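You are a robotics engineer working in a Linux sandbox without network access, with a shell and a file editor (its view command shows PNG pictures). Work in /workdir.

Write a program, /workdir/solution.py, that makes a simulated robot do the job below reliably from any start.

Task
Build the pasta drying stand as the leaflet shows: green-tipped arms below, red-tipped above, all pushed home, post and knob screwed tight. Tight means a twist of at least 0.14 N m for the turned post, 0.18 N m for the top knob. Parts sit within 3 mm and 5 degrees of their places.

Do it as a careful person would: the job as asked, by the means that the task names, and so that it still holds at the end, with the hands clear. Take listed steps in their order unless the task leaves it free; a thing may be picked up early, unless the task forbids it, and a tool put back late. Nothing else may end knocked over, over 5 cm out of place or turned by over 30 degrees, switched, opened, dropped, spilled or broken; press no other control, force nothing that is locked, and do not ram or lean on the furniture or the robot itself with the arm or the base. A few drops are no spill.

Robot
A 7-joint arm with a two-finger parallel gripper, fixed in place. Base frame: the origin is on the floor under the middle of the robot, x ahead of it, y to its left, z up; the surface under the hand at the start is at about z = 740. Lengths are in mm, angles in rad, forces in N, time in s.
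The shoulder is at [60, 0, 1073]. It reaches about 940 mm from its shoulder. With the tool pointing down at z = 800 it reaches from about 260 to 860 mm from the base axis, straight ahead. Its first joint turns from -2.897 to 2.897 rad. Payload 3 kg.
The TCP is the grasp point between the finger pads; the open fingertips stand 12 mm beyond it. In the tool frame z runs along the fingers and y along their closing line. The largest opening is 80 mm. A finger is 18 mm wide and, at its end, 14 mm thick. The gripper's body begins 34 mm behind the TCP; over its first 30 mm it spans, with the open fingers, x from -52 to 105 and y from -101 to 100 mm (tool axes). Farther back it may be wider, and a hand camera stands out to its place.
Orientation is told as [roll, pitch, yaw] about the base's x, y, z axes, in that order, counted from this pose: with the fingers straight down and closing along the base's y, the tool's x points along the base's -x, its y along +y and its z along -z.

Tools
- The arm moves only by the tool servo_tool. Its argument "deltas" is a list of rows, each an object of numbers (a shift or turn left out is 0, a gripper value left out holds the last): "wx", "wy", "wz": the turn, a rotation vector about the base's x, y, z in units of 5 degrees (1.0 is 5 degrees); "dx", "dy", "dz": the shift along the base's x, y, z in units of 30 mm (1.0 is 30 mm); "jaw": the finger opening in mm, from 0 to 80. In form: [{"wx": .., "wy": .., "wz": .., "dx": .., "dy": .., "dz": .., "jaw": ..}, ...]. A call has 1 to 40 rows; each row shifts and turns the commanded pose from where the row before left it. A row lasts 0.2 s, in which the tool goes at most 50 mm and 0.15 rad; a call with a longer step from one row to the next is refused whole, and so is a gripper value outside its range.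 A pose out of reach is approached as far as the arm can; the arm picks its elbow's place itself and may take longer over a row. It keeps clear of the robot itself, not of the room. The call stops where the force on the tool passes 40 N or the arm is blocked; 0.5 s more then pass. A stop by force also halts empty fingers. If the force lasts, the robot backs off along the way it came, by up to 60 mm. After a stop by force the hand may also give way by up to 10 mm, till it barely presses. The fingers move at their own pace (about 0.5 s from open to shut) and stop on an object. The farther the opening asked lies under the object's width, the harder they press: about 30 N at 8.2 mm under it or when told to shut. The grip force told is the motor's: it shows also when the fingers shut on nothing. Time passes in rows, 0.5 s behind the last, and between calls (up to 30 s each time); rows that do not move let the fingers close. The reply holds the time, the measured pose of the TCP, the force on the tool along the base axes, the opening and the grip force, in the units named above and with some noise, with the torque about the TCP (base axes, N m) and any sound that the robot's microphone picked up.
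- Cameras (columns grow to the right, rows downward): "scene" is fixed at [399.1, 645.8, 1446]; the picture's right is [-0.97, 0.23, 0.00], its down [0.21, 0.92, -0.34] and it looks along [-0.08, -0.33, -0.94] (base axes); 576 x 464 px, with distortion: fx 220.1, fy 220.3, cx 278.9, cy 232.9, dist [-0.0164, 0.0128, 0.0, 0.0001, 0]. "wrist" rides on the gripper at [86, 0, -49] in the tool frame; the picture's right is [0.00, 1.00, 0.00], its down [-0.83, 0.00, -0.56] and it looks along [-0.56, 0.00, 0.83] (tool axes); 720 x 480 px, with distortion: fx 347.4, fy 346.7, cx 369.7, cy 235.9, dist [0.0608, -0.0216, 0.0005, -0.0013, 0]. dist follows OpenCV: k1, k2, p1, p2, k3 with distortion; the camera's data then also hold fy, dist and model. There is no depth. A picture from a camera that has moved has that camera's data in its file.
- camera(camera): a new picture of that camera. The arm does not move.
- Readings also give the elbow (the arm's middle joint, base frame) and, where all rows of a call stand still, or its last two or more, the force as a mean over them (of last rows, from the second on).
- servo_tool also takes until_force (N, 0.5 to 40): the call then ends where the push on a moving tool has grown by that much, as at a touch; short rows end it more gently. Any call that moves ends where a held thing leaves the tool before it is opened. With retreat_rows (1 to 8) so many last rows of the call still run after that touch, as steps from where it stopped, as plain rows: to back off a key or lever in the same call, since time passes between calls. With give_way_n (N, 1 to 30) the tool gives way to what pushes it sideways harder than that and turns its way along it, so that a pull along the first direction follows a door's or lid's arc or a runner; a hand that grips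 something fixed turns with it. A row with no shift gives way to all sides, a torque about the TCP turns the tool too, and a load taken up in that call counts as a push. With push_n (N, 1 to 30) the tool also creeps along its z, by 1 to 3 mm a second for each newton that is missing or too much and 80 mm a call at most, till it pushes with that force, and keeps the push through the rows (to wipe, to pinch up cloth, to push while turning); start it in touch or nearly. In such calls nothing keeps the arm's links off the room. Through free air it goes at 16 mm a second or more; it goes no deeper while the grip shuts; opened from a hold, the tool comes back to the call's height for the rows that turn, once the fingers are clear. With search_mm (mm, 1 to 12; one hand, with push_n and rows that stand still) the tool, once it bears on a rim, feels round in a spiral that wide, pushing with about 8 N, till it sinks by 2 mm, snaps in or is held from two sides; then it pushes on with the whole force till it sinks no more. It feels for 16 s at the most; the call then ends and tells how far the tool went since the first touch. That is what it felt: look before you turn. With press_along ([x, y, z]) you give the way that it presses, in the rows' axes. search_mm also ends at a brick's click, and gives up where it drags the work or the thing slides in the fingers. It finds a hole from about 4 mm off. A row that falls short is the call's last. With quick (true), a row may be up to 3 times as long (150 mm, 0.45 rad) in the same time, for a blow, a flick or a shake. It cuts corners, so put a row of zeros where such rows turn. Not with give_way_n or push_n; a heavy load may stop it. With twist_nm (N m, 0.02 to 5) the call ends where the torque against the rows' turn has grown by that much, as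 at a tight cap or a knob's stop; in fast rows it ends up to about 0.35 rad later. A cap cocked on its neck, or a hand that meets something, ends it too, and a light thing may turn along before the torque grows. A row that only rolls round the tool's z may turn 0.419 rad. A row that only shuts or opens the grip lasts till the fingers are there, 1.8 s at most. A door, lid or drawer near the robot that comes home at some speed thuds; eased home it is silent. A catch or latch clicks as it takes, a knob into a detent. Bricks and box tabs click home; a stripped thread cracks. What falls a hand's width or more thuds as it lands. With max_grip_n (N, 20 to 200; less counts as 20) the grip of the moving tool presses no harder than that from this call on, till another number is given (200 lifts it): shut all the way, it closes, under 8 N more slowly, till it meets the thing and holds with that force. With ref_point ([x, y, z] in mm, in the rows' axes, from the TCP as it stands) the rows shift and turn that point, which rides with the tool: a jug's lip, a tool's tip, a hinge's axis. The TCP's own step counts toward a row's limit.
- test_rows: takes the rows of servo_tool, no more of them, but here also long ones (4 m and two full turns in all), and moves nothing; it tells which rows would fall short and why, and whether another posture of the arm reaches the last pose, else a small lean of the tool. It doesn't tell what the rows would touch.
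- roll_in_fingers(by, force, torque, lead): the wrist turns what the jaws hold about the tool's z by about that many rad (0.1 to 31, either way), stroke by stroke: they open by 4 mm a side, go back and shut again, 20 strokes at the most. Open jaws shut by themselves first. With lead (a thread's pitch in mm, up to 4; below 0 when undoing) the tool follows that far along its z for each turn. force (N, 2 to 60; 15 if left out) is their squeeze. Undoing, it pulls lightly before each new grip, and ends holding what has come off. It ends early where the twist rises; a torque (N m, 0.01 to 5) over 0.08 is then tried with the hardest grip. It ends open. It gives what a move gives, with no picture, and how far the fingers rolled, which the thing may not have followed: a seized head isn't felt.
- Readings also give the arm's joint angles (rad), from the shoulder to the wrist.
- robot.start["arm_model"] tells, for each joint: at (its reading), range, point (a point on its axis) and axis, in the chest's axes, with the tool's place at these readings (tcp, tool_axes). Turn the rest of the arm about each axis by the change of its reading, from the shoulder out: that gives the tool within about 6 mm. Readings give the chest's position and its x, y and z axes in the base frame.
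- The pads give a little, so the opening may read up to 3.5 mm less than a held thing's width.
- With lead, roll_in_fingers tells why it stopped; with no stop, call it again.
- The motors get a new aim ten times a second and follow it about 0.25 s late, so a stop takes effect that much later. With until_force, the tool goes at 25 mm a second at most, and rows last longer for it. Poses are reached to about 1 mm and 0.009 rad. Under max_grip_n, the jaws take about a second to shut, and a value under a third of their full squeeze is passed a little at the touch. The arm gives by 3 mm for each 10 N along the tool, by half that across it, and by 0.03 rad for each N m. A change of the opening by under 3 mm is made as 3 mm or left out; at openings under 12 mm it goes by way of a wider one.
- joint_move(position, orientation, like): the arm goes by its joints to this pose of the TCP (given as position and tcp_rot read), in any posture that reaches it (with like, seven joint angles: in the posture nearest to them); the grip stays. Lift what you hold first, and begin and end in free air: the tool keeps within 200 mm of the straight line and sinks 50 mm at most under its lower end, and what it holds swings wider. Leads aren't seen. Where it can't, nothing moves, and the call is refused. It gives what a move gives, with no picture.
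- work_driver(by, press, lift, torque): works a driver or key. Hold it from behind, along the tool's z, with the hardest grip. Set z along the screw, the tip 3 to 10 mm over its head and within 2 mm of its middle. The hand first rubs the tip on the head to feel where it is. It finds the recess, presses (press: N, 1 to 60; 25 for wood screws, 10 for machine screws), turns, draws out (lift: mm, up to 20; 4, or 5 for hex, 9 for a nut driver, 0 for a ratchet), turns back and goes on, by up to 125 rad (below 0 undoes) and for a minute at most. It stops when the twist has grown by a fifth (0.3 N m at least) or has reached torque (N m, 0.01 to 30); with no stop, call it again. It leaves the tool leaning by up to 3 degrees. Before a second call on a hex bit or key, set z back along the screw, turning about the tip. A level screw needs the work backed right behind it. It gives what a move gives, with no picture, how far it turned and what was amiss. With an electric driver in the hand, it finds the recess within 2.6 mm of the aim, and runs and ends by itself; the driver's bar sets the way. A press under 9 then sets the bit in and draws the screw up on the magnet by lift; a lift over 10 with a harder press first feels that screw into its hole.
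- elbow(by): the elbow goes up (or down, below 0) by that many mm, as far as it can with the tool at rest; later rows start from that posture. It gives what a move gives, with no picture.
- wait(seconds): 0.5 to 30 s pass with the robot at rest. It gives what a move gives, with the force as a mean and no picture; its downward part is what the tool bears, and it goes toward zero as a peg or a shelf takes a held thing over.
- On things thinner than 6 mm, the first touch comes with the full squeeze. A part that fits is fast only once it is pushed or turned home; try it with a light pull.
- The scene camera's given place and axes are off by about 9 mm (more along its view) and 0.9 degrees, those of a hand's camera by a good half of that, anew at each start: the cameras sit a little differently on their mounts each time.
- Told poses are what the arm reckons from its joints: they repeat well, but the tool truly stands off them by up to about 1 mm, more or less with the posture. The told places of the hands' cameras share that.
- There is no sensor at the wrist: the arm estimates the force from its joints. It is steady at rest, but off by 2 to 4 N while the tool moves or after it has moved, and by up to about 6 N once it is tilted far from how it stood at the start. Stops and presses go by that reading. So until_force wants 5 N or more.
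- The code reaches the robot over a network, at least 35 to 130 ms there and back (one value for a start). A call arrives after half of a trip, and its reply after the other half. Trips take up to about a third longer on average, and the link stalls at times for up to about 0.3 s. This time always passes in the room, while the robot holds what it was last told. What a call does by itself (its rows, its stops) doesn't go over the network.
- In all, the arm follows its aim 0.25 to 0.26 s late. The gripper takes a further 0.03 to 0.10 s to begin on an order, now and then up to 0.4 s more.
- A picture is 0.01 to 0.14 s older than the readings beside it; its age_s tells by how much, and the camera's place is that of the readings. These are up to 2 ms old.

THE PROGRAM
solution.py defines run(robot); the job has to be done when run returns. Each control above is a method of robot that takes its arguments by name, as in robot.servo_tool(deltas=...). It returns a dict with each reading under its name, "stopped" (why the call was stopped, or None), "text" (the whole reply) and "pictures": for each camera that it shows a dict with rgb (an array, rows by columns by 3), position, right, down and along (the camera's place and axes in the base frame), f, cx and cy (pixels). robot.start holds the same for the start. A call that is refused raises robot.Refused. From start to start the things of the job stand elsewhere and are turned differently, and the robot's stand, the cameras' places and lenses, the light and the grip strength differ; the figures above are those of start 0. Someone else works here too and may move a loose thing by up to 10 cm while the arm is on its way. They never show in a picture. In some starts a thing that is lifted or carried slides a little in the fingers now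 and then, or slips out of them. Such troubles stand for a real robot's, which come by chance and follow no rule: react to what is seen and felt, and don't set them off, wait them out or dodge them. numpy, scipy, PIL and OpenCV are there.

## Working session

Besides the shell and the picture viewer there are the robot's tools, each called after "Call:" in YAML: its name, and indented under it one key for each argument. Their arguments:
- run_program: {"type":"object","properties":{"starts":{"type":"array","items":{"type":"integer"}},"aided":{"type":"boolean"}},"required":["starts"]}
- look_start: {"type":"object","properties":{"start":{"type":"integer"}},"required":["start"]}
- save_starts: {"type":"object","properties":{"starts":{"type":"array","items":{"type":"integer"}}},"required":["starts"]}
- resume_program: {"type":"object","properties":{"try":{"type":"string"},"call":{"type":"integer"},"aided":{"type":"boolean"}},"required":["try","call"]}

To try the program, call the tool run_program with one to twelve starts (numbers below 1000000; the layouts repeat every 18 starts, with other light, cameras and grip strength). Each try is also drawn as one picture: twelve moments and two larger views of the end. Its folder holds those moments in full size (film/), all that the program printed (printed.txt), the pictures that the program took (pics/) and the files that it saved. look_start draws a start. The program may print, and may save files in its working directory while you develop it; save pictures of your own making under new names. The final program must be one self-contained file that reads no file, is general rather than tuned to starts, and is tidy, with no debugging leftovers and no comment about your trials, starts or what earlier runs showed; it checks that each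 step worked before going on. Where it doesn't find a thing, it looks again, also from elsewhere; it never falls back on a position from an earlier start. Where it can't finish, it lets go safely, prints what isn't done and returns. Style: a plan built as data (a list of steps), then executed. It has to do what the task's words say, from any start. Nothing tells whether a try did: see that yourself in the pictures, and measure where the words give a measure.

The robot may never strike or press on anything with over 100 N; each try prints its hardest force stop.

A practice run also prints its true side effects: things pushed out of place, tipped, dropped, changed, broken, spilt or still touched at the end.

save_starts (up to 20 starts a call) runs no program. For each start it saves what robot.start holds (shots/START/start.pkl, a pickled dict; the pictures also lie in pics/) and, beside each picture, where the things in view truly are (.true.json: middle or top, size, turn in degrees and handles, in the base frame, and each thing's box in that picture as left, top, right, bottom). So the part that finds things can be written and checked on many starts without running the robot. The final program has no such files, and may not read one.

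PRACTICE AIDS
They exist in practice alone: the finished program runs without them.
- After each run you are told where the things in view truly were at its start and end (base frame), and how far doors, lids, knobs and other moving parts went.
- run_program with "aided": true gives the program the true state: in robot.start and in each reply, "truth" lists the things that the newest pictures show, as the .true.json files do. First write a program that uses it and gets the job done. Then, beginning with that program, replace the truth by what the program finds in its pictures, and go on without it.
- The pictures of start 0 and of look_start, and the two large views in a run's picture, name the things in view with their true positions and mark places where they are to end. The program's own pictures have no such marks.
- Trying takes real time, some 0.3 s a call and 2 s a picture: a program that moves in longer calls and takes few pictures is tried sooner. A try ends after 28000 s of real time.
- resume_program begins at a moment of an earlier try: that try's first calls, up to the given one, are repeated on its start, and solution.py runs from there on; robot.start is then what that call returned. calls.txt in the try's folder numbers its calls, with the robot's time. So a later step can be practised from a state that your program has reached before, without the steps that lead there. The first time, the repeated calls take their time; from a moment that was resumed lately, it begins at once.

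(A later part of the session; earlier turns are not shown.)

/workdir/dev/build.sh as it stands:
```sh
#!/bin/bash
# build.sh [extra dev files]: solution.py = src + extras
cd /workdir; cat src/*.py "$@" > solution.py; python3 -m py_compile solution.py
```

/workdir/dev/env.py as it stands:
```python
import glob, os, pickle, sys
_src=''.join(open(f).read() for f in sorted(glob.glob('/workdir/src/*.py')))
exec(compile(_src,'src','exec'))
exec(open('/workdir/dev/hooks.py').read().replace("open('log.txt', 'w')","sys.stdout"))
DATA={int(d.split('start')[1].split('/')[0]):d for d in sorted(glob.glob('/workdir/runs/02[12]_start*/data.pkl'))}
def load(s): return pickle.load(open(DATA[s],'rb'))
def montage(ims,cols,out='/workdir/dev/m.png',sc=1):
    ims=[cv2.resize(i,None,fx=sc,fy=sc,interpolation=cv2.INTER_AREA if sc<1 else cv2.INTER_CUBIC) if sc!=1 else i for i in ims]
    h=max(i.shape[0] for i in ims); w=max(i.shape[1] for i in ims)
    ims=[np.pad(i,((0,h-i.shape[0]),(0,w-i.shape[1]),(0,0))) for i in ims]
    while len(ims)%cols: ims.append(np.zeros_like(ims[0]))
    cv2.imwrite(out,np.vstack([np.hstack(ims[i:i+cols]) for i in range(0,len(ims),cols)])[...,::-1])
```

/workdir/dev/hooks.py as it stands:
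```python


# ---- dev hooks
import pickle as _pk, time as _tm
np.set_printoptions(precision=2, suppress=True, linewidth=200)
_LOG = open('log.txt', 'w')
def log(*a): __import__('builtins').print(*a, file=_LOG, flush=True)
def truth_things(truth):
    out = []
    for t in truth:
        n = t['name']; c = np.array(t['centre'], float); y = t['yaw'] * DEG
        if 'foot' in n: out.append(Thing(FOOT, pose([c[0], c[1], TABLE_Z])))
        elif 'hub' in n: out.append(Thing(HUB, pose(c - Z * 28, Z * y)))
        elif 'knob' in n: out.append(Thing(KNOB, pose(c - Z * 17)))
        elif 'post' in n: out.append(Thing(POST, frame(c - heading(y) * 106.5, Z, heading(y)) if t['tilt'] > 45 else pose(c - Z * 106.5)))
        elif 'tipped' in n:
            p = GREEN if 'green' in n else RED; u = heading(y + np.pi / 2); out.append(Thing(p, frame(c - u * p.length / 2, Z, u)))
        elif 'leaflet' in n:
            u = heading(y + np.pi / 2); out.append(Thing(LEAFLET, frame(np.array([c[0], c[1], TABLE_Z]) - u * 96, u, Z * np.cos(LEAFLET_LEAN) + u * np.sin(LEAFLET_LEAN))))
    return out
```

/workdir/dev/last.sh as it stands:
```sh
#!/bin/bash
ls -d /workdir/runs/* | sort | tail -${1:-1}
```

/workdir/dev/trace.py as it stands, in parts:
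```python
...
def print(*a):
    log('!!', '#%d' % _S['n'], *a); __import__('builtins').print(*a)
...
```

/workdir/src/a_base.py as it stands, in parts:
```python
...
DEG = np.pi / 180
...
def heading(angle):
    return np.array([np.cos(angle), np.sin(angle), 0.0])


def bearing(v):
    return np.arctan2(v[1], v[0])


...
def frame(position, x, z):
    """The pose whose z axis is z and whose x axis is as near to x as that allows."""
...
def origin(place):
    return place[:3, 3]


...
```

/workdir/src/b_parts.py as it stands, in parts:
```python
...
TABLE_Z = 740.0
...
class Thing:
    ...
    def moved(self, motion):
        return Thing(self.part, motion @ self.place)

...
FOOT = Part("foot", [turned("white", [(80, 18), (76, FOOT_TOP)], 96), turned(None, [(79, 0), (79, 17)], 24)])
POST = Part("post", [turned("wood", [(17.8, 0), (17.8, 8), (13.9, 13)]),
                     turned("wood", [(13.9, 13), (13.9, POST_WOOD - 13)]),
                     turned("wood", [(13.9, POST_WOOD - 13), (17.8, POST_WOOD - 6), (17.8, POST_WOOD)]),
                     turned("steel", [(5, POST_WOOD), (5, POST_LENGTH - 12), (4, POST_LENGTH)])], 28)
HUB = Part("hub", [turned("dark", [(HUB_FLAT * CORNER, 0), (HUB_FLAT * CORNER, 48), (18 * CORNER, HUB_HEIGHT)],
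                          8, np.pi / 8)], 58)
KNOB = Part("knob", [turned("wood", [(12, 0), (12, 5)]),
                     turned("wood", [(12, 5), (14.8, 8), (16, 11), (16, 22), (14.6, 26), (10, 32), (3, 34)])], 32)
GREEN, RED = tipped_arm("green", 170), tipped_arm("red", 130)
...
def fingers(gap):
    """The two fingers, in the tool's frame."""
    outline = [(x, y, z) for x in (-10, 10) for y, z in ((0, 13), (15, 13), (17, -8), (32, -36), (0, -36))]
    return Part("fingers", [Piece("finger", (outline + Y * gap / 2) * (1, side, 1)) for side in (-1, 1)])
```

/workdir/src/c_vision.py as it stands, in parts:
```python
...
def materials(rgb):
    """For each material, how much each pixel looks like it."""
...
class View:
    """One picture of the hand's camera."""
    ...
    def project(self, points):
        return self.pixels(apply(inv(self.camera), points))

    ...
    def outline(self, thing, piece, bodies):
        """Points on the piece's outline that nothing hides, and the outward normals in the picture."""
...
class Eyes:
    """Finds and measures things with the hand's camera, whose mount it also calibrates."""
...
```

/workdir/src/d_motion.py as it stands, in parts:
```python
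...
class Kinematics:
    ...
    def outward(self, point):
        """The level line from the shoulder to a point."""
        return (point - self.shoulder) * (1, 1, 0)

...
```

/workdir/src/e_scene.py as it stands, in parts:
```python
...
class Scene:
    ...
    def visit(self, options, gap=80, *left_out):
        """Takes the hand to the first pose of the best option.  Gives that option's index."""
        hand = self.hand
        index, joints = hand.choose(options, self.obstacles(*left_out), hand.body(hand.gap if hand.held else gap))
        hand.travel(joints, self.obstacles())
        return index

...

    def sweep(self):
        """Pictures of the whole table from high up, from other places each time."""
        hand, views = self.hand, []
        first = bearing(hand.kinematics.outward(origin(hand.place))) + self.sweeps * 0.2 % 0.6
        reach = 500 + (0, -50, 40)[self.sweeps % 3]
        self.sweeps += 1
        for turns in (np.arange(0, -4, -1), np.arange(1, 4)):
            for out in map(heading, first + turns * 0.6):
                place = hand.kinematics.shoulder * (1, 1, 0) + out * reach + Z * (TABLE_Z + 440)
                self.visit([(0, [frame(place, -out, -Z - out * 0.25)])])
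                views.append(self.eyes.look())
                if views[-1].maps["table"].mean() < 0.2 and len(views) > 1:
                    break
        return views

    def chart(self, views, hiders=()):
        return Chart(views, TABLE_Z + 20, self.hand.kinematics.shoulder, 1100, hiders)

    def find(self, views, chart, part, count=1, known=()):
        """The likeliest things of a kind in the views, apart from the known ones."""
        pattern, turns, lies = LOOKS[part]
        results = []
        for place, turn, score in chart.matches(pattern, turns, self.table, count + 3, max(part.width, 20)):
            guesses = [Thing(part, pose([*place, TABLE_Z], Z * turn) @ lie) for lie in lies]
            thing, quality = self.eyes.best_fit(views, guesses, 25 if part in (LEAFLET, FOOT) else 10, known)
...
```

```bash
cd /workdir && cat runs/023_start3/calls.txt | head -14 | tr '\n' ';'; python3 - <<'EOF'
exec(open('/workdir/dev/env.py').read())
V=pickle.load(open('runs/023_start3/views.pkl','rb'))
for v in V: 
    o=origin(v['tool']); rgb=cv2.imdecode(v['pic']['rgb'],1); print(v['n'],o,round(bearing(o-[60,0,0])/DEG),materials(rgb.astype(np.float32))['table'].mean().round(2))
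montage([cv2.imdecode(v['pic']['rgb'],1) for v in V[:6]],3,sc=.6)
EOF
```

```text
1 0.8 s servo_tool;2 3.2 s joint_move;3 3.3 s camera;4 5.2 s joint_move;5 5.3 s camera;6 7.7 s joint_move;7 7.8 s camera;8 9.5 s joint_move;9 9.6 s camera;10 12.8 s joint_move;11 15.9 s joint_move;12 15.9 s camera;13 17.6 s servo_tool;14 18.7 s joint_move;3 [ 232.6  469.1 1179.6] 70 0.51
5 [ 467.3  289.2 1180.2] 35 0.53
7 [ 559.8    8.5 1180.3] 1 0.33
9 [ 477.4 -274.9 1179.9] -33 0.12
12 [ -62.1  485.  1180. ] 104 0.31
16 [-134.3  405.6 1180.2] 116 0.23
18 [ 129.2  444.7 1179.7] 81 0.41
20 [ 368.2  327.2 1179.6] 47 0.55
22 [ 499.2   96.6 1179.9] 12 0.39
27 [ -85.9  520.4 1180. ] 106 0.3
29 [ 233.6  511.4 1179.8] 71 0.52
31 [ 492.3  323.2 1180.2] 37 0.56
33 [ 598.6   21.2 1179.8] 2 0.34
38 [ 222.4  473.5 1179.9] 71 0.5
40 [ 461.8  298.3 1179.8] 37 0.54
42 [ 559.7   20.5 1180.2] 2 0.34
44 [ 483.6 -265.  1180.2] -32 0.12
47 [ -73.7  481.7 1180.5] 106 0.3
```

View /workdir/dev/m.png

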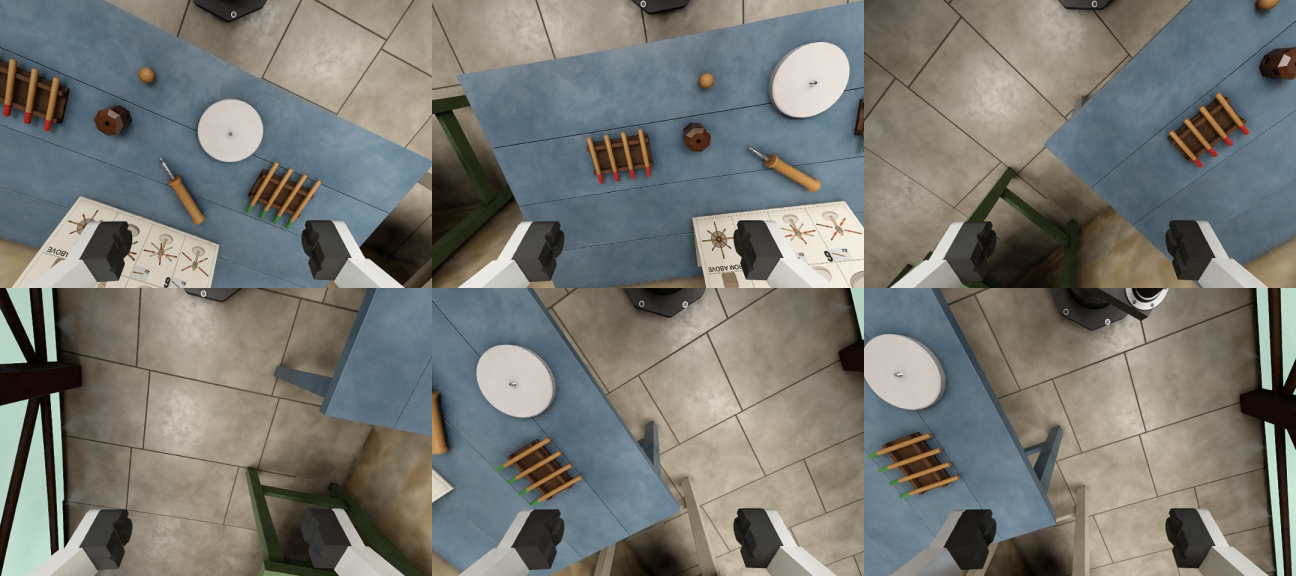

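```bash
cd /workdir && python3 - <<'EOF'
p='src/e_scene.py'; s=open(p).read()
i=s.index("    def sweep(self):"); j=s.index("    def chart(self")
s=s[:i]+'''    def sweep(self):
        """Pictures from high up, as far to either side as the table goes; from other places each time."""
        kinematics = self.hand.kinematics
        first = bearing(kinematics.outward(origin(self.stand if self.leaflet else self.hand.place)))
        turn, reach = ((0, 500), (-0.2, 450), (0.15, 540))[self.sweeps % 3]
        self.sweeps += 1

        def look(step):
            out = heading(first + turn + step * 0.55)
            place = kinematics.shoulder * (1, 1, 0) + out * reach + Z * (TABLE_Z + 440)
            self.visit([(0, [frame(place, -out, -Z - out * 0.25)])])
            return self.eyes.look()

        views = [look(0)]
        for steps, side in (((1, 2, 3), -1), ((-1, -2, -3), 0)):
            view = views[0]
            for step in steps:
                if np.array_split(view.maps["table"], 3, axis=1)[side].mean() < 0.25:
                    break
                view = look(step)
                views.append(view)
        return views

'''+s[j:]
open(p,'w').write(s)
EOF
dev/build.sh dev/hooks.py dev/trace.py
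```

```text
(no output)
```

Call:
run_program:
  starts: [3]
  aided: true

```text
start 3: the program ran to its end; ended at 1138 s after 731 calls; force stops 0; side effects: none; picture: runs/024_start3/film.png
truly, at the start (base frame, mm): marble foot middle [236.0, 553.0, 758.0], turned -33.0 degrees; arm hub middle [479.0, 428.0, 768.0], turned 169.0 degrees; long green-tipped arm middle [121.0, 819.0, 764.0], turned -45.0 degrees; long green-tipped arm middle [151.0, 789.0, 764.0], turned -45.0 degrees; long green-tipped arm middle [181.0, 759.0, 764.0], turned -45.0 degrees; long green-tipped arm middle [211.0, 730.0, 764.0], turned -45.0 degrees; short red-tipped arm middle [588.0, 352.0, 764.0], turned -45.0 degrees; short red-tipped arm middle [618.0, 323.0, 764.0], turned -45.0 degrees; short red-tipped arm middle [648.0, 293.0, 764.0], turned -45.0 degrees; short red-tipped arm middle [677.0, 263.0, 764.0], turned -45.0 degrees; turned post middle [416.0, 662.0, 758.0], turned -85.0 degrees; top knob middle [364.0, 365.0, 757.0], turned 55.0 degrees
truly, at the end (base frame, mm): marble foot middle [237.0, 554.0, 758.0], turned -32.0 degrees; arm hub middle [238.0, 554.0, 935.0], turned -166.0 degrees; long green-tipped arm middle [121.0, 819.0, 764.0], turned -45.0 degrees; long green-tipped arm middle [151.0, 789.0, 764.0], turned -45.0 degrees; long green-tipped arm middle [181.0, 759.0, 764.0], turned -45.0 degrees; long green-tipped arm middle [211.0, 731.0, 764.0], turned -45.0 degrees; short red-tipped arm middle [588.0, 352.0, 764.0], turned -45.0 degrees; short red-tipped arm middle [618.0, 323.0, 764.0], turned -45.0 degrees; short red-tipped arm middle [648.0, 293.0, 764.0], turned -45.0 degrees; short red-tipped arm middle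 [677.0, 263.0, 764.0], turned -45.0 degrees; turned post middle [237.0, 554.0, 869.0], turned 147.0 degrees; top knob middle [237.0, 554.0, 980.0], turned 67.0 degrees
Setback in 'stand the post on the foot's stud': the post did not find its place
Setback in 'stand the post on the foot's stud': the post did not find its place
Setback in 'slide the hub onto the pin': the hub did not find its place
Setback in 'push green-tipped arm 1 home': the green-tipped arm does not sit in the fingers as it should
Setback in 'push green-tipped arm 1 home': the knob is not on the stand
Setback in 'push green-tipped arm 1 home': a knob is not to be seen
Setback in 'push green-tipped arm 1 home': a knob is not to be seen
Setback in 'push green-tipped arm 1 home': the foot is not where it was
Not done: push green-tipped arm 1 home; push green-tipped arm 2 home; push green-tipped arm 3 home; push green-tipped arm 4 home; push red-tipped arm 1 home; push red-tipped arm 2 home; push red-tipped arm 3 home; push red-tipped arm 4 home; check that all the arms are still home
```

```bash
cd /workdir; cut -c1-330 $(dev/last.sh)/log.txt | head -150
```

```text
== find the parts #0 t 0.0
   sweep [(70, 0.51), (101, 0.32), (38, 0.55), (7, 0.37)]
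   calib {np.str_('white'): 0.91} [1.5, -4.0, 2.3] [-0.0, 0.3, 0.1] white [184.0, 176.0, 168.0]
   survey: foot [-0.1, -0.4, 0.0]; post [0.1, -1.1, 0.0] yaw 0.3; gree [1.2, -2.2, 0.0] yaw -0.5; gree [0.6, -1.9, 0.0] yaw -0.8; gree [0.0, -1.4, 0.0] yaw -0.6; gree [0.0, -2.4, 0.0] yaw 0.1; red- [0.0, -1.8, 0.0] yaw 0.1; red- [-0.4, -2.2, 0.0] yaw 0.2; red- [-0.5, -1.8, 0.0] yaw 0.1; red- [-0.2, -1.5, 0.0] yaw 0.0; hub [-0.2,
== stand the post on the foot's stud #21 t 28.2
   locate #23 post {np.str_('steel'): 0.81, np.str_('wood'): 0.93} moved [0.4, -0.2, 0.0] err [0.5, -1.3, 0.0] yaw 0.3 tilt 90.0/90
   hold #32 {np.str_('steel'): 0.33, np.str_('wood'): 0.7} grip [-0.2, -0.0, 101.0] change [-0.6, 0.0, 0.0] 0.7 err [-0.3, -1.4, -0.7] yaw 104.1 tilt 89.1/90 gap 27.3
   hold #37 {np.str_('steel'): 0.61, np.str_('wood'): 0.65} grip [2.4, -0.0, 100.6] change [0.5, 0.0, 2.6] 1.7 err [1.2, -1.0, 1.1] tilt 1.7/1 gap 27.3
     #40 servo_tool {'until_force': 8} p [234.0, 553.6, 878.3] F [5.1, 2.2, 2.1] T [0.06, 0.27, 0.16] gap 27.3 [] stopped in row 3: the force on the tool changed by as much as was aske []
     #48 servo_tool {'until_force': 8} p [237.5, 553.7, 878.1] F [4.6, 2.5, 2.4] T [0.21, 0.39, 0.09] gap 27.3 [] stopped in row 3: the force on the tool changed by as much as was aske []
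     #53 servo_tool {'until_force': 8} p [234.9, 556.3, 878.1] F [6.2, 2.1, 0.7] T [0.07, 0.19, -0.03] gap 27.3 [] stopped in row 3: the force on the tool changed by as much as was aske []
     #56 servo_tool {'until_force': 8} p [232.6, 556.3, 878.3] F [6.1, 1.5, 2.2] T [0.13, 0.3, 0.02] gap 27.3 [] stopped in row 3: the force on the tool changed by as much as was aske []
     #64 servo_tool {'until_force': 8} p [231.5, 554.0, 878.2] F [5.3, 1.7, 1.6] T [0.06, 0.34, 0.05] gap 27.3 [] stopped in row 3: the force on the tool changed by as much as was aske []
     #72 servo_tool {'until_force': 8} p [232.6, 550.8, 877.9] F [5.0, 2.9, 1.7] T [0.21, 0.32, -0.03] gap 27.3 [] stopped in row 3: the force on the tool changed by as much as was aske []
     #75 servo_tool {'until_force': 8} p [235.1, 551.4, 878.0] F [5.7, 2.0, 2.0] T [0.13, 0.31, -0.05] gap 27.3 [] stopped in row 3: the force on the tool changed by as much as was aske []
     #80 servo_tool {'until_force': 8} p [239.7, 553.9, 877.8] F [5.2, 2.5, 0.6] T [0.17, 0.3, -0.06] gap 27.3 [] stopped in row 3: the force on the tool changed by as much as was aske []
     #86 servo_tool {'until_force': 8} p [237.7, 557.4, 877.9] F [5.1, 2.6, 2.1] T [0.14, 0.34, 0.06] gap 27.3 [] stopped in row 3: the force on the tool changed by as much as was aske []
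     #90 servo_tool {'until_force': 8} p [235.6, 558.5, 878.0] F [5.4, 1.2, 0.9] T [0.12, 0.29, 0.09] gap 27.3 [] stopped in row 3: the force on the tool changed by as much as was aske []
     #95 servo_tool {'until_force': 8} p [231.7, 557.8, 878.1] F [5.1, 2.8, 2.2] T [0.22, 0.4, -0.01] gap 27.3 [] stopped in row 3: the force on the tool changed by as much as was aske []
     #101 servo_tool {'until_force': 8} p [229.3, 556.8, 878.2] F [4.7, 1.8, 2.2] T [0.15, 0.34, 0.04] gap 27.3 [] stopped in row 3: the force on the tool changed by as much as was aske []
     #105 servo_tool {'until_force': 8} p [229.2, 554.0, 878.1] F [4.9, 1.8, 1.2] T [0.08, 0.29, 0.09] gap 27.3 [] stopped in row 3: the force on the tool changed by as much as was aske []
     #111 servo_tool {'until_force': 8} p [229.4, 551.3, 878.1] F [6.1, 1.6, 1.6] T [0.01, 0.32, 0.0] gap 27.3 [] stopped in row 3: the force on the tool changed by as much as was aske []
     #119 servo_tool {'until_force': 8} p [231.8, 549.1, 877.7] F [5.4, 1.3, 1.6] T [0.19, 0.35, 0.1] gap 27.3 [] stopped in row 3: the force on the tool changed by as much as was aske []
     #127 servo_tool {'until_force': 8} p [236.4, 549.3, 877.7] F [4.7, 2.5, 2.4] T [0.14, 0.39, 0.03] gap 27.3 [] stopped in row 3: the force on the tool changed by as much as was aske []
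     #135 servo_tool {'until_force': 8} p [237.3, 550.8, 877.3] F [5.0, 1.4, 1.9] T [0.01, 0.26, 0.12] gap 27.3 [] stopped in row 3: the force on the tool changed by as much as was aske []
!! #137 Setback in 'stand the post on the foot's stud': the post did not find its place
   sweep [(61, 0.47), (92, 0.26), (29, 0.32)]
   stand 3 {np.str_('white'): 0.96} [235.9, 552.5] err [-0.1, -0.5, 0.0] tilt 0.0/0
   inspect foot {np.str_('white'): 0.96} dz 0.1 err [-0.1, -0.5, 0.0] tilt 0.0/0  [('foot', -33.0), (' hub', 169.0), ('post', -48.0), ('knob', 55.0)]
   survey: foot [-0.1, -0.5, 0.0]; gree [-2.1, 17.1, -18.0] yaw -0.3; gree [-3.0, 17.7, -18.0] yaw -0.4; gree [-1.4, 16.3, -18.0] yaw -0.5; gree [-0.9, -2.3, 0.0] yaw -0.3; red- [-0.8, -1.9, 0.0] yaw -0.1; red- [-0.7, -1.6, 0.0] yaw -0.2; red- [16.3, -2.7, -18.0] yaw 0.0; red- [14.9, -1.9, -18.0] yaw 0.2; hub [-0.4, -1.1, 0.0] y
   hold #151 {np.str_('steel'): 0.5, np.str_('wood'): 0.56} grip [2.3, -0.0, 99.9] change [0.6, -0.0, -0.1] -0.2 err [2.5, -0.0, 0.9] tilt 0.3/4 gap 27.3
     #158 servo_tool {'until_force': 8} p [234.3, 553.0, 877.6] F [6.6, -0.4, 2.0] T [0.24, 0.29, 0.33] gap 27.3 [] stopped in row 2: the force on the tool changed by as much as was aske []
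     #166 servo_tool {'until_force': 8} p [236.1, 552.3, 877.4] F [5.5, -1.0, 2.9] T [0.25, 0.47, 0.38] gap 27.3 [] stopped in row 3: the force on the tool changed by as much as was aske []
     #171 servo_tool {'until_force': 8} p [234.6, 554.9, 877.6] F [5.3, -0.9, 3.2] T [0.12, 0.53, 0.37] gap 27.3 [] stopped in row 3: the force on the tool changed by as much as was aske []
     #175 servo_tool {'until_force': 8} p [232.5, 555.0, 877.6] F [5.7, -0.4, 3.2] T [0.17, 0.5, 0.38] gap 27.3 [] stopped in row 3: the force on the tool changed by as much as was aske []
     #183 servo_tool {'until_force': 8} p [231.3, 552.2, 877.9] F [5.0, 1.1, 2.5] T [0.18, 0.45, 0.27] gap 27.3 [] stopped in row 3: the force on the tool changed by as much as was aske []
     #190 servo_tool {'until_force': 8} p [232.8, 550.9, 877.6] F [6.5, -0.7, 3.4] T [0.18, 0.54, 0.39] gap 27.3 [] stopped in row 3: the force on the tool changed by as much as was aske []
     #195 servo_tool {'until_force': 8} p [234.7, 550.5, 877.5] F [5.1, -0.1, 3.4] T [0.19, 0.52, 0.41] gap 27.3 [] stopped in row 3: the force on the tool changed by as much as was aske []
     #201 servo_tool {'until_force': 8} p [238.5, 552.6, 877.3] F [5.7, 0.0, 2.7] T [0.1, 0.43, 0.34] gap 27.3 [] stopped in row 3: the force on the tool changed by as much as was aske []
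     #206 servo_tool {'until_force': 8} p [238.1, 556.2, 877.3] F [5.6, -0.9, 3.6] T [0.09, 0.45, 0.45] gap 27.3 [] stopped in row 3: the force on the tool changed by as much as was aske []
     #214 servo_tool {'until_force': 8} p [234.9, 557.7, 877.4] F [4.7, 1.0, 2.4] T [0.27, 0.5, 0.27] gap 27.3 [] stopped in row 3: the force on the tool changed by as much as was aske []
     #217 servo_tool {'until_force': 8} p [231.8, 557.3, 877.7] F [5.6, 0.4, 2.3] T [0.22, 0.38, 0.23] gap 27.3 [] stopped in row 3: the force on the tool changed by as much as was aske []
     #225 servo_tool {'until_force': 8} p [230.1, 554.9, 877.8] F [6.0, -0.1, 2.7] T [0.17, 0.33, 0.34] gap 27.3 [] stopped in row 3: the force on the tool changed by as much as was aske []
     #230 servo_tool {'until_force': 8} p [228.3, 552.7, 877.7] F [5.1, 0.6, 3.6] T [0.24, 0.45, 0.22] gap 27.3 [] stopped in row 3: the force on the tool changed by as much as was aske []
     #234 servo_tool {'until_force': 8} p [230.5, 550.2, 877.6] F [6.3, 1.5, 3.0] T [0.16, 0.43, 0.23] gap 27.3 [] stopped in row 3: the force on the tool changed by as much as was aske []
     #242 servo_tool {'until_force': 8} p [231.9, 547.7, 877.6] F [5.5, -0.9, 4.2] T [0.12, 0.6, 0.44] gap 27.3 [] stopped in row 3: the force on the tool changed by as much as was aske []
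     #247 servo_tool {'until_force': 8} p [235.1, 547.8, 877.4] F [5.6, 0.6, 4.0] T [0.06, 0.62, 0.3] gap 27.3 [] stopped in row 3: the force on the tool changed by as much as was aske []
     #251 servo_tool {'until_force': 8} p [237.7, 549.3, 876.8] F [5.3, 0.5, 2.5] T [0.1, 0.43, 0.25] gap 27.3 [] stopped in row 3: the force on the tool changed by as much as was aske []
!! #253 Setback in 'stand the post on the foot's stud': the post did not find its place
   sweep [(81, 0.32), (50, 0.58), (18, 0.33)]
   stand 3 {np.str_('white'): 0.99} [236.0, 552.6] err [-0.0, -0.4, 0.0] tilt 0.0/0
   inspect foot {np.str_('white'): 0.98} dz 0.3 err [-0.0, -0.4, 0.0] tilt 0.0/0  [('foot', -33.0), (' hub', 169.0), ('post', -36.0), ('knob', 55.0)]
   survey: foot [-0.0, -0.4, 0.0]; gree [-5.2, 15.6, -18.0] yaw -0.6; gree [-7.0, 17.7, -18.0] yaw -1.1; gree [-4.2, 13.8, -18.0] yaw -0.2; gree [-5.7, 16.7, -18.0] yaw -0.4; red- [-0.6, -1.7, 0.0] yaw -0.1; red- [-0.1, -1.3, 0.0] yaw 0.0; red- [-0.4, -2.1, 0.0] yaw 0.0; red- [-0.4, -1.4, 0.0] yaw 0.6; hub [-0.2, -0.9, 0.0] yaw 
     #268 servo_tool {'until_force': 8} p [415.4, 667.6, 756.4] F [-0.4, 0.6, 0.1] T [-0.03, 0.11, 0.1] gap 27.0 [] stopped in row 7: the force on the tool changed by as much as was aske []
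   locate #272 post {np.str_('steel'): 0.86, np.str_('wood'): 0.55} moved [2.4, 2.4, -0.0] err [0.4, 0.5, -3.9] yaw -89.5 tilt 90.0/90
   hold #284 {np.str_('steel'): 0.39, np.str_('wood'): 0.54} grip [-3.2, 0.0, 97.2] change [2.5, -0.0, -4.7] -0.7 err [-0.4, -1.9, 0.7] yaw -90.3 tilt 90.7/90 gap 27.0
   hold #289 {np.str_('steel'): 0.77, np.str_('wood'): 0.88} grip [-2.1, 0.0, 96.5] change [0.7, 0.0, 1.0] -0.8 err [-0.1, -0.1, 1.7] tilt 0.8/1 gap 27.0
     #295 servo_tool {'until_force': 8} p [237.9, 550.9, 874.5] F [4.4, 2.6, 1.8] T [0.17, 0.22, 0.01] gap 27.0 [] stopped in row 2: the force on the tool changed by as much as was aske []
     #303 servo_tool {'until_force': 8} p [240.5, 552.2, 874.5] F [5.6, 0.3, 1.6] T [0.07, 0.26, -0.04] gap 27.0 [] stopped in row 2: the force on the tool changed by as much as was aske []
     #311 servo_tool {'until_force': 8} p [239.2, 553.4, 874.2] F [5.7, 1.5, 2.4] T [0.13, 0.39, -0.05] gap 27.0 [] stopped in row 3: the force on the tool changed by as much as was aske []
     #314 servo_tool {'until_force': 8} p [237.1, 552.9, 865.3] F [4.8, 2.8, 2.3] T [0.19, 0.31, -0.08] gap 27.0 [] stopped in row 5: the force on the tool changed by as much as was aske []
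   stand 3 {np.str_('steel'): 0.64, np.str_('white'): 0.97, np.str_('wood'): 1.0} [235.8, 553.2] err [-0.2, -0.8, -0.5] tilt 0.0/0
   inspect post {np.str_('steel'): 0.68, np.str_('wood'): 1.0} dz -0.6 err [-0.2, -0.8, -0.5] tilt 0.0/0  [('foot', -33.0), (' hub', 169.0), ('post', 143.0), ('knob', 55.0)]
== screw the post down by its pin #324 t 335.1
   foot #326 {np.str_('white'): 0.99} shift [0.0, 0.1] err [-0.2, -0.7, 0.0] tilt 0.0/0 F [0.6, 0.3, 1.1]
     #336 roll_in_fingers {'by': 10, 'force': 25, 'torque': 0.12, 'lead': 1.25} p [235.0, 553.1, 952.3] F [0.4, 1.4, 0.9] T [-0.05, 0.12, 0.02] gap 17.9 ['rolled: 10.001']  []
     #337 roll_in_fingers {'by': 10, 'force': 25, 'torque': 0.12, 'lead': 1.25} p [235.5, 553.5, 950.0] F [1.0, 0.8, 0.5] T [-0.11, 0.25, -0.07] gap 17.9 ['rolled: 10.001']  []
     #338 roll_in_fingers {'by': 10, 'force': 25, 'torque': 0.12, 'lead': 1.25} p [235.7, 553.6, 949.0] F [1.4, 1.4, 0.9] T [-0.15, 0.26, -0.06] gap 17.9 ['rolled: 4.887'] the twist at the wrist rose to the torque asked for []
   stand 3 {np.str_('steel'): 0.7, np.str_('white'): 0.97, np.str_('wood'): 1.0} [235.7, 552.6] err [-0.3, -1.4, -0.5] tilt 0.0/0
   inspect post {np.str_('steel'): 0.71, np.str_('wood'): 0.99} dz -0.2 err [-0.3, -1.4, -0.5] tilt 0.0/0  [('foot', -34.0), (' hub', 169.0), ('post', 159.0), ('knob', 55.0)]
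== tighten the post #346 t 477.6
   foot #351 {np.str_('white'): 0.97} shift [3.9, 0.8] err [3.6, -0.6, 0.0] tilt 0.0/0 F [6.2, -0.3, 3.3]
     #362 servo_tool {'twist_nm': 0.25} p [239.4, 552.7, 861.9] F [7.7, 2.3, 2.8] T [0.32, 0.59, -0.14] gap 27.3 [] stopped in row 6: the torque grew by the amount asked; the commanded p []
     #372 servo_tool {'twist_nm': 0.25} p [240.3, 553.0, 861.9] F [7.4, 0.9, 3.3] T [0.24, 0.44, -0.05] gap 27.6 [] stopped in row 3: the torque grew by the amount asked; the commanded p []
     #382 servo_tool {'twist_nm': 0.25} p [240.0, 552.8, 862.1] F [6.3, -0.7, 4.5] T [0.33, 0.45, 0.27] gap 27.6 [] stopped in row 3: the torque grew by the amount asked; the commanded p []
   stand 3 {np.str_('steel'): 0.66, np.str_('white'): 0.98, np.str_('wood'): 1.0} [235.5, 552.3] err [0.5, -0.7, -0.5] tilt 0.0/0
   inspect post {np.str_('steel'): 0.69, np.str_('wood'): 1.0} dz -0.4 err [0.5, -0.7, -0.5] tilt 0.0/0  [('foot', -33.0), (' hub', 169.0), ('post', 146.0), ('knob', 55.0)]
== slide the hub onto the pin #398 t 534.2
   locate #400 hub {np.str_('dark'): 0.94} moved [-0.1, 0.4, 0.0] err [-0.3, -0.5, 0.0] yaw 0.1 tilt 0.0/0
   hold #408 {np.str_('dark'): 0.94} grip [0.3, 0.3, 37.9] change [0.1, 0.0, 0.1] -0.1 err [0.2, -0.9, -0.4] yaw 0.1 tilt 0.1/0 gap 57.7
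   hold #412 {np.str_('dark'): 0.75} grip [1.0, 1.0, 37.6] change [1.0, 0.0, -0.3] -1.9 err [1.3, -1.0, 0.2] yaw 0.1 tilt 1.9/0 gap 57.7
   foot #412 {np.str_('white'): 0.9} shift [-0.3, 0.1] err [0.2, -0.6, 0.0] tilt 0.0/0 F [0.2, 0.0, 0.0]
     #414 servo_tool {'until_force': 8} p [234.6, 553.6, 978.7] F [0.1, 1.1, 2.0] T [-0.11, 0.13, -0.01] gap 57.7 [] stopped in row 12: the force on the tool changed by as much as was ask []
     #418 servo_tool {'until_force': 8} p [235.9, 553.2, 999.5] F [-0.1, 2.0, 1.4] T [-0.26, 0.25, 0.03] gap 57.7 [] stopped in row 6: the force on the tool changed by as much as was aske []
     #426 servo_tool {'until_force': 8} p [235.2, 555.4, 1011.5] F [-0.2, -0.1, 0.4] T [0.02, 0.12, -0.02] gap 57.7 [] stopped in row 4: the force on the tool changed by as much as was aske []
     #430 servo_tool {'until_force': 8} p [233.6, 554.8, 1011.0] F [-0.5, 0.3, 0.1] T [-0.19, -0.06, -0.09] gap 57.7 [] stopped in row 4: the force on the tool changed by as much as was aske []
     #438 servo_tool {'until_force': 8} p [232.6, 553.7, 998.4] F [2.5, 1.1, 0.9] T [-0.14, 0.13, 0.02] gap 57.7 [] stopped in row 7: the force on the tool changed by as much as was aske []
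     #442 servo_tool {'until_force': 8} p [233.5, 552.1, 998.6] F [1.2, 3.4, 0.6] T [-0.01, 0.0, -0.11] gap 57.7 [] stopped in row 7: the force on the tool changed by as much as was aske []
     #447 servo_tool {'until_force': 8} p [234.6, 552.2, 999.2] F [-0.9, 4.0, -1.4] T [0.0, 0.06, -0.07] gap 57.7 [] stopped in row 7: the force on the tool changed by as much as was aske []
     #455 servo_tool {'until_force': 8} p [239.4, 553.2, 1013.0] F [0.2, 0.2, 1.4] T [-0.04, 0.08, 0.0] gap 57.7 [] stopped in row 4: the force on the tool changed by as much as was aske []
     #459 servo_tool {'until_force': 8} p [237.4, 556.3, 1012.6] F [-0.8, 0.2, 1.4] T [-0.07, -0.01, -0.03] gap 57.7 [] stopped in row 3: the force on the tool changed by as much as was aske []
     #467 servo_tool {'until_force': 8} p [235.1, 557.8, 1012.6] F [0.4, -0.2, 1.1] T [0.05, 0.11, -0.05] gap 57.7 [] stopped in row 4: the force on the tool changed by as much as was aske []
     #470 servo_tool {'until_force': 8} p [232.7, 557.7, 1012.6] F [0.8, 0.6, 0.8] T [-0.03, 0.16, -0.07] gap 57.7 [] stopped in row 3: the force on the tool changed by as much as was aske []
     #475 servo_tool {'until_force': 8} p [229.7, 556.7, 1012.3] F [-0.4, -1.2, 2.0] T [0.11, 0.11, -0.02] gap 57.7 [] stopped in row 4: the force on the tool changed by as much as was aske []
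     #483 servo_tool {'until_force': 8} p [228.3, 552.8, 1012.4] F [-1.3, 0.3, 2.4] T [-0.09, -0.01, 0.01] gap 57.7 [] stopped in row 4: the force on the tool changed by as much as was aske []
     #491 servo_tool {'until_force': 8} p [229.3, 550.3, 1012.4] F [-1.0, 0.3, 0.9] T [-0.04, -0.02, -0.05] gap 57.7 [] stopped in row 4: the force on the tool changed by as much as was aske []
     #494 servo_tool {'until_force': 8} p [232.9, 549.0, 1012.7] F [-1.0, -0.2, 2.4] T [0.1, 0.03, -0.09] gap 57.7 [] stopped in row 3: the force on the tool changed by as much as was aske []
     #497 servo_tool {'until_force': 8} p [235.4, 548.0, 1012.4] F [-0.3, -0.6, 2.5] T [0.08, -0.06, -0.14] gap 57.7 [] stopped in row 3: the force on the tool changed by as much as was aske []
     #505 servo_tool {'until_force': 8} p [237.8, 551.0, 1012.9] F [0.6, 0.3, 0.9] T [-0.02, 0.06, -0.08] gap 57.7 [] stopped in row 4: the force on the tool changed by as much as was aske []
!! #507 Setback in 'slide the hub onto the pin': the hub did not find its place
   sweep [(72, 0.4), (104, 0.25), (41, 0.47), (9, 0.33)]
   stand 3 {np.str_('white'): 0.99, np.str_('wood'): 1.0} [235.5, 552.2] err [0.5, -0.8, -0.5] tilt 0.0/0
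   inspect post {np.str_('wood'): 1.0} dz -0.6 err [0.5, -0.8, -0.5] tilt 0.0/0  [('foot', -33.0), (' hub', -163.0), ('post', 146.0), ('knob', 55.0)]
   survey: foot [0.5, -0.8, 0.0]; gree [0.2, -2.4, 0.0] yaw -0.3; gree [0.7, -2.5, 0.0] yaw -0.3; gree [0.0, -1.7, 0.0] yaw -0.1; gree [-0.3, -2.5, 0.0] yaw -0.1; red- [-1.0, -1.8, 0.0] yaw -0.1; red- [-0.8, -1.8, 0.0] yaw 0.0; red- [-0.4, -1.4, 0.0] yaw -0.0; red- [-0.3, -1.2, 0.0] yaw -0.0; knob [-0.2, -1.2, 0.0] leaflet [539.
   hold #525 {np.str_('dark'): 0.91} grip [-0.1, -0.1, 38.3] change [-1.5, -0.0, 0.6] 2.0 err [-0.2, -0.7, -1.2] yaw 0.3 tilt 2.2/2 gap 57.7
   foot #525 {np.str_('white'): 0.89} shift [-0.5, -0.1] err [-0.0, -1.0, 0.0] tilt 0.0/0 F [-0.3, 1.1, -0.1]
     #528 servo_tool {'until_force': 8} p [235.2, 552.1, 944.5] F [1.0, 1.0, 1.7] T [0.0, 0.03, 0.1] gap 57.7 [] stopped in row 20: the force on the tool changed by as much as was ask []
   stand 3 {np.str_('dark'): 0.89, np.str_('steel'): 0.44, np.str_('white'): 0.97, np.str_('wood'): 0.96} [235.4, 552.2] err [0.4, -0.8, 0.0] yaw 1.3 tilt 0.0/0
   inspect hub {np.str_('dark'): 0.9} dz -0.3 err [0.4, -0.8, 0.0] yaw 1.3 tilt 0.0/0 [np.float64(4.0), np.float64(3.9), np.float64(4.1)] [('foot', -33.0), (' hub', -168.0), ('post', 146.0), ('knob', 55.0)]
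== set the knob on the pin #538 t 692.9
   locate #540 knob {np.str_('wood'): 0.83} moved [0.1, 0.3, 0.0] err [-0.1, -0.9, 0.0] tilt 0.0/0
   hold #550 {np.str_('wood'): 0.48} grip [0.7, -0.7, 21.6] change [-0.8, 0.0, 1.6] -1.7 err [-0.4, -0.3, -2.0] tilt 1.7/0 gap 30.7
   hold #554 {np.str_('wood'): 0.72} grip [-0.2, 0.2, 20.3] change [1.3, -0.0, -1.2] 1.5 err [1.2, -0.0, -0.1] tilt 1.3/1 gap 30.7
   foot #554 {np.str_('white'): 0.86} shift [-0.1, -0.0] err [0.2, -0.9, 0.0] tilt 0.0/0 F [1.2, 0.4, 0.4]
     #561 servo_tool {'until_force': 8} p [235.5, 552.5, 990.6] F [-0.2, 0.4, 1.2] T [0.01, 0.05, -0.01] gap 30.7 [] stopped in row 4: the force on the tool changed by as much as was aske []
   stand 3 {np.str_('dark'): 0.93, np.str_('white'): 0.97, np.str_('wood'): 0.88} [235.4, 552.1] err [0.4, -0.9, 0.0] yaw 0.1 tilt 0.0/0
   inspect knob {np.str_('wood'): 0.91} dz -1.0 err [0.4, -0.9, 0.0] tilt 0.0/0 [np.float64(4.0), np.float64(3.8), np.float64(4.4)] [('foot', -33.0), (' hub', -167.0), ('post', 145.0), ('knob', 76.0)]
== screw the knob down #571 t 733.1
   foot #573 {np.str_('white'): 1.0} shift [0.1, 0.4] err [0.5, -0.5, 0.0] tilt 0.0/0 F [0.4, 0.5, -0.1]
     #583 roll_in_fingers {'by': 10, 'force': 25, 'torque': 0.12, 'lead': 1.25} p [234.7, 552.6, 988.8] F [1.1, 0.6, -0.3] T [-0.11, 0.14, -0.12] gap 48.1 ['rolled: 10.001']  []
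     #584 roll_in_fingers {'by': 10, 'force': 25, 'torque': 0.12, 'lead': 1.25} p [235.3, 552.8, 986.6] F [0.2, -0.3, 0.7] T [0.02, -0.01, -0.16] gap 48.1 ['rolled: 10.001']  []
     #585 roll_in_fingers {'by': 10, 'force': 25, 'torque': 0.12, 'lead': 1.25} p [234.4, 553.2, 984.5] F [0.4, -0.2, 1.6] T [0.06, 0.11, -0.12] gap 48.1 ['rolled: 10.001']  []
     #586 roll_in_fingers {'by': 10, 'force': 25, 'torque': 0.12, 'lead': 1.25} p [235.2, 552.7, 983.3] F [0.0, 1.7, 0.5] T [-0.27, -0.02, -0.12] gap 48.1 ['rolled: 7.522'] the twist at the wrist rose to the torque asked for []
   stand 3 {np.str_('dark'): 0.89, np.str_('white'): 0.98, np.str_('wood'): 0.9} [235.6, 552.1] err [0.6, -0.9, 0.0] yaw 0.2 tilt 0.0/0
   inspect knob {np.str_('wood'): 0.82} dz -0.2 err [0.6, -0.9, 0.0] tilt 0.0/0 [np.float64(3.9), np.float64(3.7), np.float64(4.1)] [('foot', -33.0), (' hub', -169.0), ('post', 144.0), ('knob', 73.0)]
== tighten the knob #594 t 936.4
   foot #596 {np.str_('white'): 0.83} shift [-0.4, -0.4] err [0.2, -1.3, 0.0] tilt 0.0/0 F [0.1, 0.3, 0.7]
     #607 servo_tool {'twist_nm': 0.25} p [235.7, 552.4, 983.2] F [-1.3, 2.2, 2.4] T [-0.22, -0.12, -0.14] gap 30.9 [] stopped in row 3: the torque grew by the amount asked; the commanded p []
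     #612 servo_tool {'twist_nm': 0.25} p [235.6, 552.4, 982.8] F [0.3, -0.2, 1.3] T [0.11, 0.08, -0.21] gap 30.7 [] stopped in row 2: the torque grew by the amount asked; the commanded p []
     #617 servo_tool {'twist_nm': 0.25} p [235.2, 552.4, 982.6] F [0.1, 0.4, 1.6] T [0.05, -0.13, -0.26] gap 30.7 [] stopped in row 3: the torque grew by the amount asked; the commanded p []
   stand 3 {np.str_('dark'): 0.9, np.str_('white'): 0.97, np.str_('wood'): 0.9} [236.1, 551.7] err [0.1, -0.3, 0.0] yaw -0.2 tilt 0.0/0
   inspect knob {np.str_('wood'): 0.81} dz -0.2 err [0.1, -1.3, 0.0] tilt 0.0/0 [np.float64(3.9), np.float64(3.6), np.float64(4.3)] [('foot', -33.0), (' hub', -167.0), ('post', 145.0), ('knob', 65.0)]
== make room round the stand #627 t 977.9
== push green-tipped arm 1 home #627 t 977.9
   locate #630 green {np.str_('green'): 0.97, np.str_('wood'): 0.99} moved [-0.2, 1.8, 0.0] err [-0.5, -0.8, 0.0] yaw 0.0 tilt 90.0/90
   hold #638 {np.str_('green'): 0.78, np.str_('wood'): 0.63} grip [0.6, -0.0, 85.7] change [0.3, 0.0, 0.8] 0.8 err [-0.3, 0.4, -1.6] yaw -0.1 tilt 89.0/90 gap 10.9
!! #643 Setback in 'push green-tipped arm 1 home': the green-tipped arm does not sit in the fingers as it should
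   sweep [(61, 0.51), (92, 0.3), (29, 0.37)]
   stand 3 {np.str_('dark'): 0.69, np.str_('white'): 0.92} [236.1, 551.9] err [0.1, -0.1, 0.0] yaw 1.4 tilt 0.0/0
!! #656 Setback in 'push green-tipped arm 1 home': the knob is not on the stand
   sweep [(81, 0.37), (49, 0.61), (18, 0.38)]
   stand 3 {np.str_('dark'): 0.68, np.str_('white'): 0.92} [235.9, 551.6] err [-0.1, -0.4, 0.0] yaw 2.8 tilt 0.0/0
   inspect hub {np.str_('dark'): 0.68} dz 0.1 err [-0.1, -0.4, 0.0] yaw 2.8 tilt 0.0/0 [np.float64(1.1), np.float64(1.2), np.float64(0.7)] [('foot', -33.0), (' hub', -167.0), ('post', 145.0), ('knob', 65.0)]
!! #668 Setback in 'push green-tipped arm 1 home': a knob is not to be seen
   sweep [(72, 0.44), (104, 0.3), (41, 0.49), (9, 0.36)]
   stand 3 {np.str_('dark'): 0.68, np.str_('white'): 0.92} [236.0, 551.6] err [0.0, -0.4, 0.0] yaw 2.4 tilt 0.0/0
   inspect hub {np.str_('dark'): 0.67} dz 0.1 err [0.0, -0.4, 0.0] yaw 2.4 tilt 0.0/0 [np.float64(1.4), np.float64(1.5), np.float64(0.6)] [('foot', -33.0), (' hub', -167.0), ('post', 145.0), ('knob', 65.0)]
!! #682 Setback in 'push green-tipped arm 1 home': a knob is not to be seen
   sweep [(61, 0.51), (92, 0.3), (29, 0.37)]
   stand 3 {np.str_('dark'): 0.7, np.str_('white'): 0.92} [236.0, 551.7] err [0.0, -0.3, 0.0] yaw 1.8 tilt 0.0/0
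```

```bash
cd /workdir
cat > dev/vw.py <<'EOF'
exec(open('/workdir/dev/env.py').read())
PARTS={p.name:p for p in (FOOT,POST,HUB,KNOB,GREEN,RED)}
def views(run):
    out={}
    for d in pickle.load(open(glob.glob(f'/workdir/runs/{run}*/views.pkl')[0],'rb')):
        eyes=Eyes(None,None); eyes.mount=d['mount']; pic=dict(d['pic'],rgb=cv2.imdecode(d['pic']['rgb'],1))
        held=d['held'] and Thing(PARTS[d['held'][0]],d['held'][1])
        v=View(pic,eyes,d['tool'],[Thing(fingers(d['gap']),d['tool'])]+([held.moved(d['tool'])] if held else []))
        v.d=d; v.held=held; v.standing=[Thing(PARTS[n],d['stand']@p) for n,p in d['built']]; out[d['n']]=v
    return out
def draw(view,things,im=None,col=(255,255,0),sc=1):
    im=cv2.resize(view.rgb.astype(np.uint8),None,fx=sc,fy=sc,interpolation=cv2.INTER_CUBIC) if im is None else im
    bodies=[(t,p) for t in things+[h for h in view.hand_things if h.part not in [t.part for t in things]] for p in t.part.pieces]
    for t in things:
        for p in t.part.pieces:
            P,n=view.outline(t,p,bodies)
            if len(P):
                for u in view.project(P): cv2.circle(im,tuple(int(round((x+.5)*sc-.5)) for x in u),0,col)
    return im
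EOF
python3 - <<'EOF'
exec(open('/workdir/dev/vw.py').read())
V=views('024'); print(list(V))
montage([draw(V[n],[V[n].held.moved(V[n].tool)])[:,160:580] for n in (32,37,151,289,412,554,638,643)],4)
EOF
```

```text
[3, 5, 7, 9, 11, 13, 15, 17, 19, 21, 23, 32, 37, 139, 141, 143, 145, 147, 149, 151, 255, 257, 259, 261, 263, 265, 272, 284, 289, 320, 322, 324, 326, 342, 344, 346, 351, 394, 396, 398, 400, 408, 412, 509, 511, 513, 515, 517, 519, 521, 525, 534, 536, 538, 540, 550, 554, 567, 569, 571, 573, 590, 592, 594, 596, 623, 625, 627, 630, 638, 643, 646, 648, 650, 652, 654, 656, 658, 660, 662, 664, 666, 668, 670, 672, 674, 676, 678, 680, 682, 684, 686, 688, 690, 692, 694, 702, 711, 716, 722]
```

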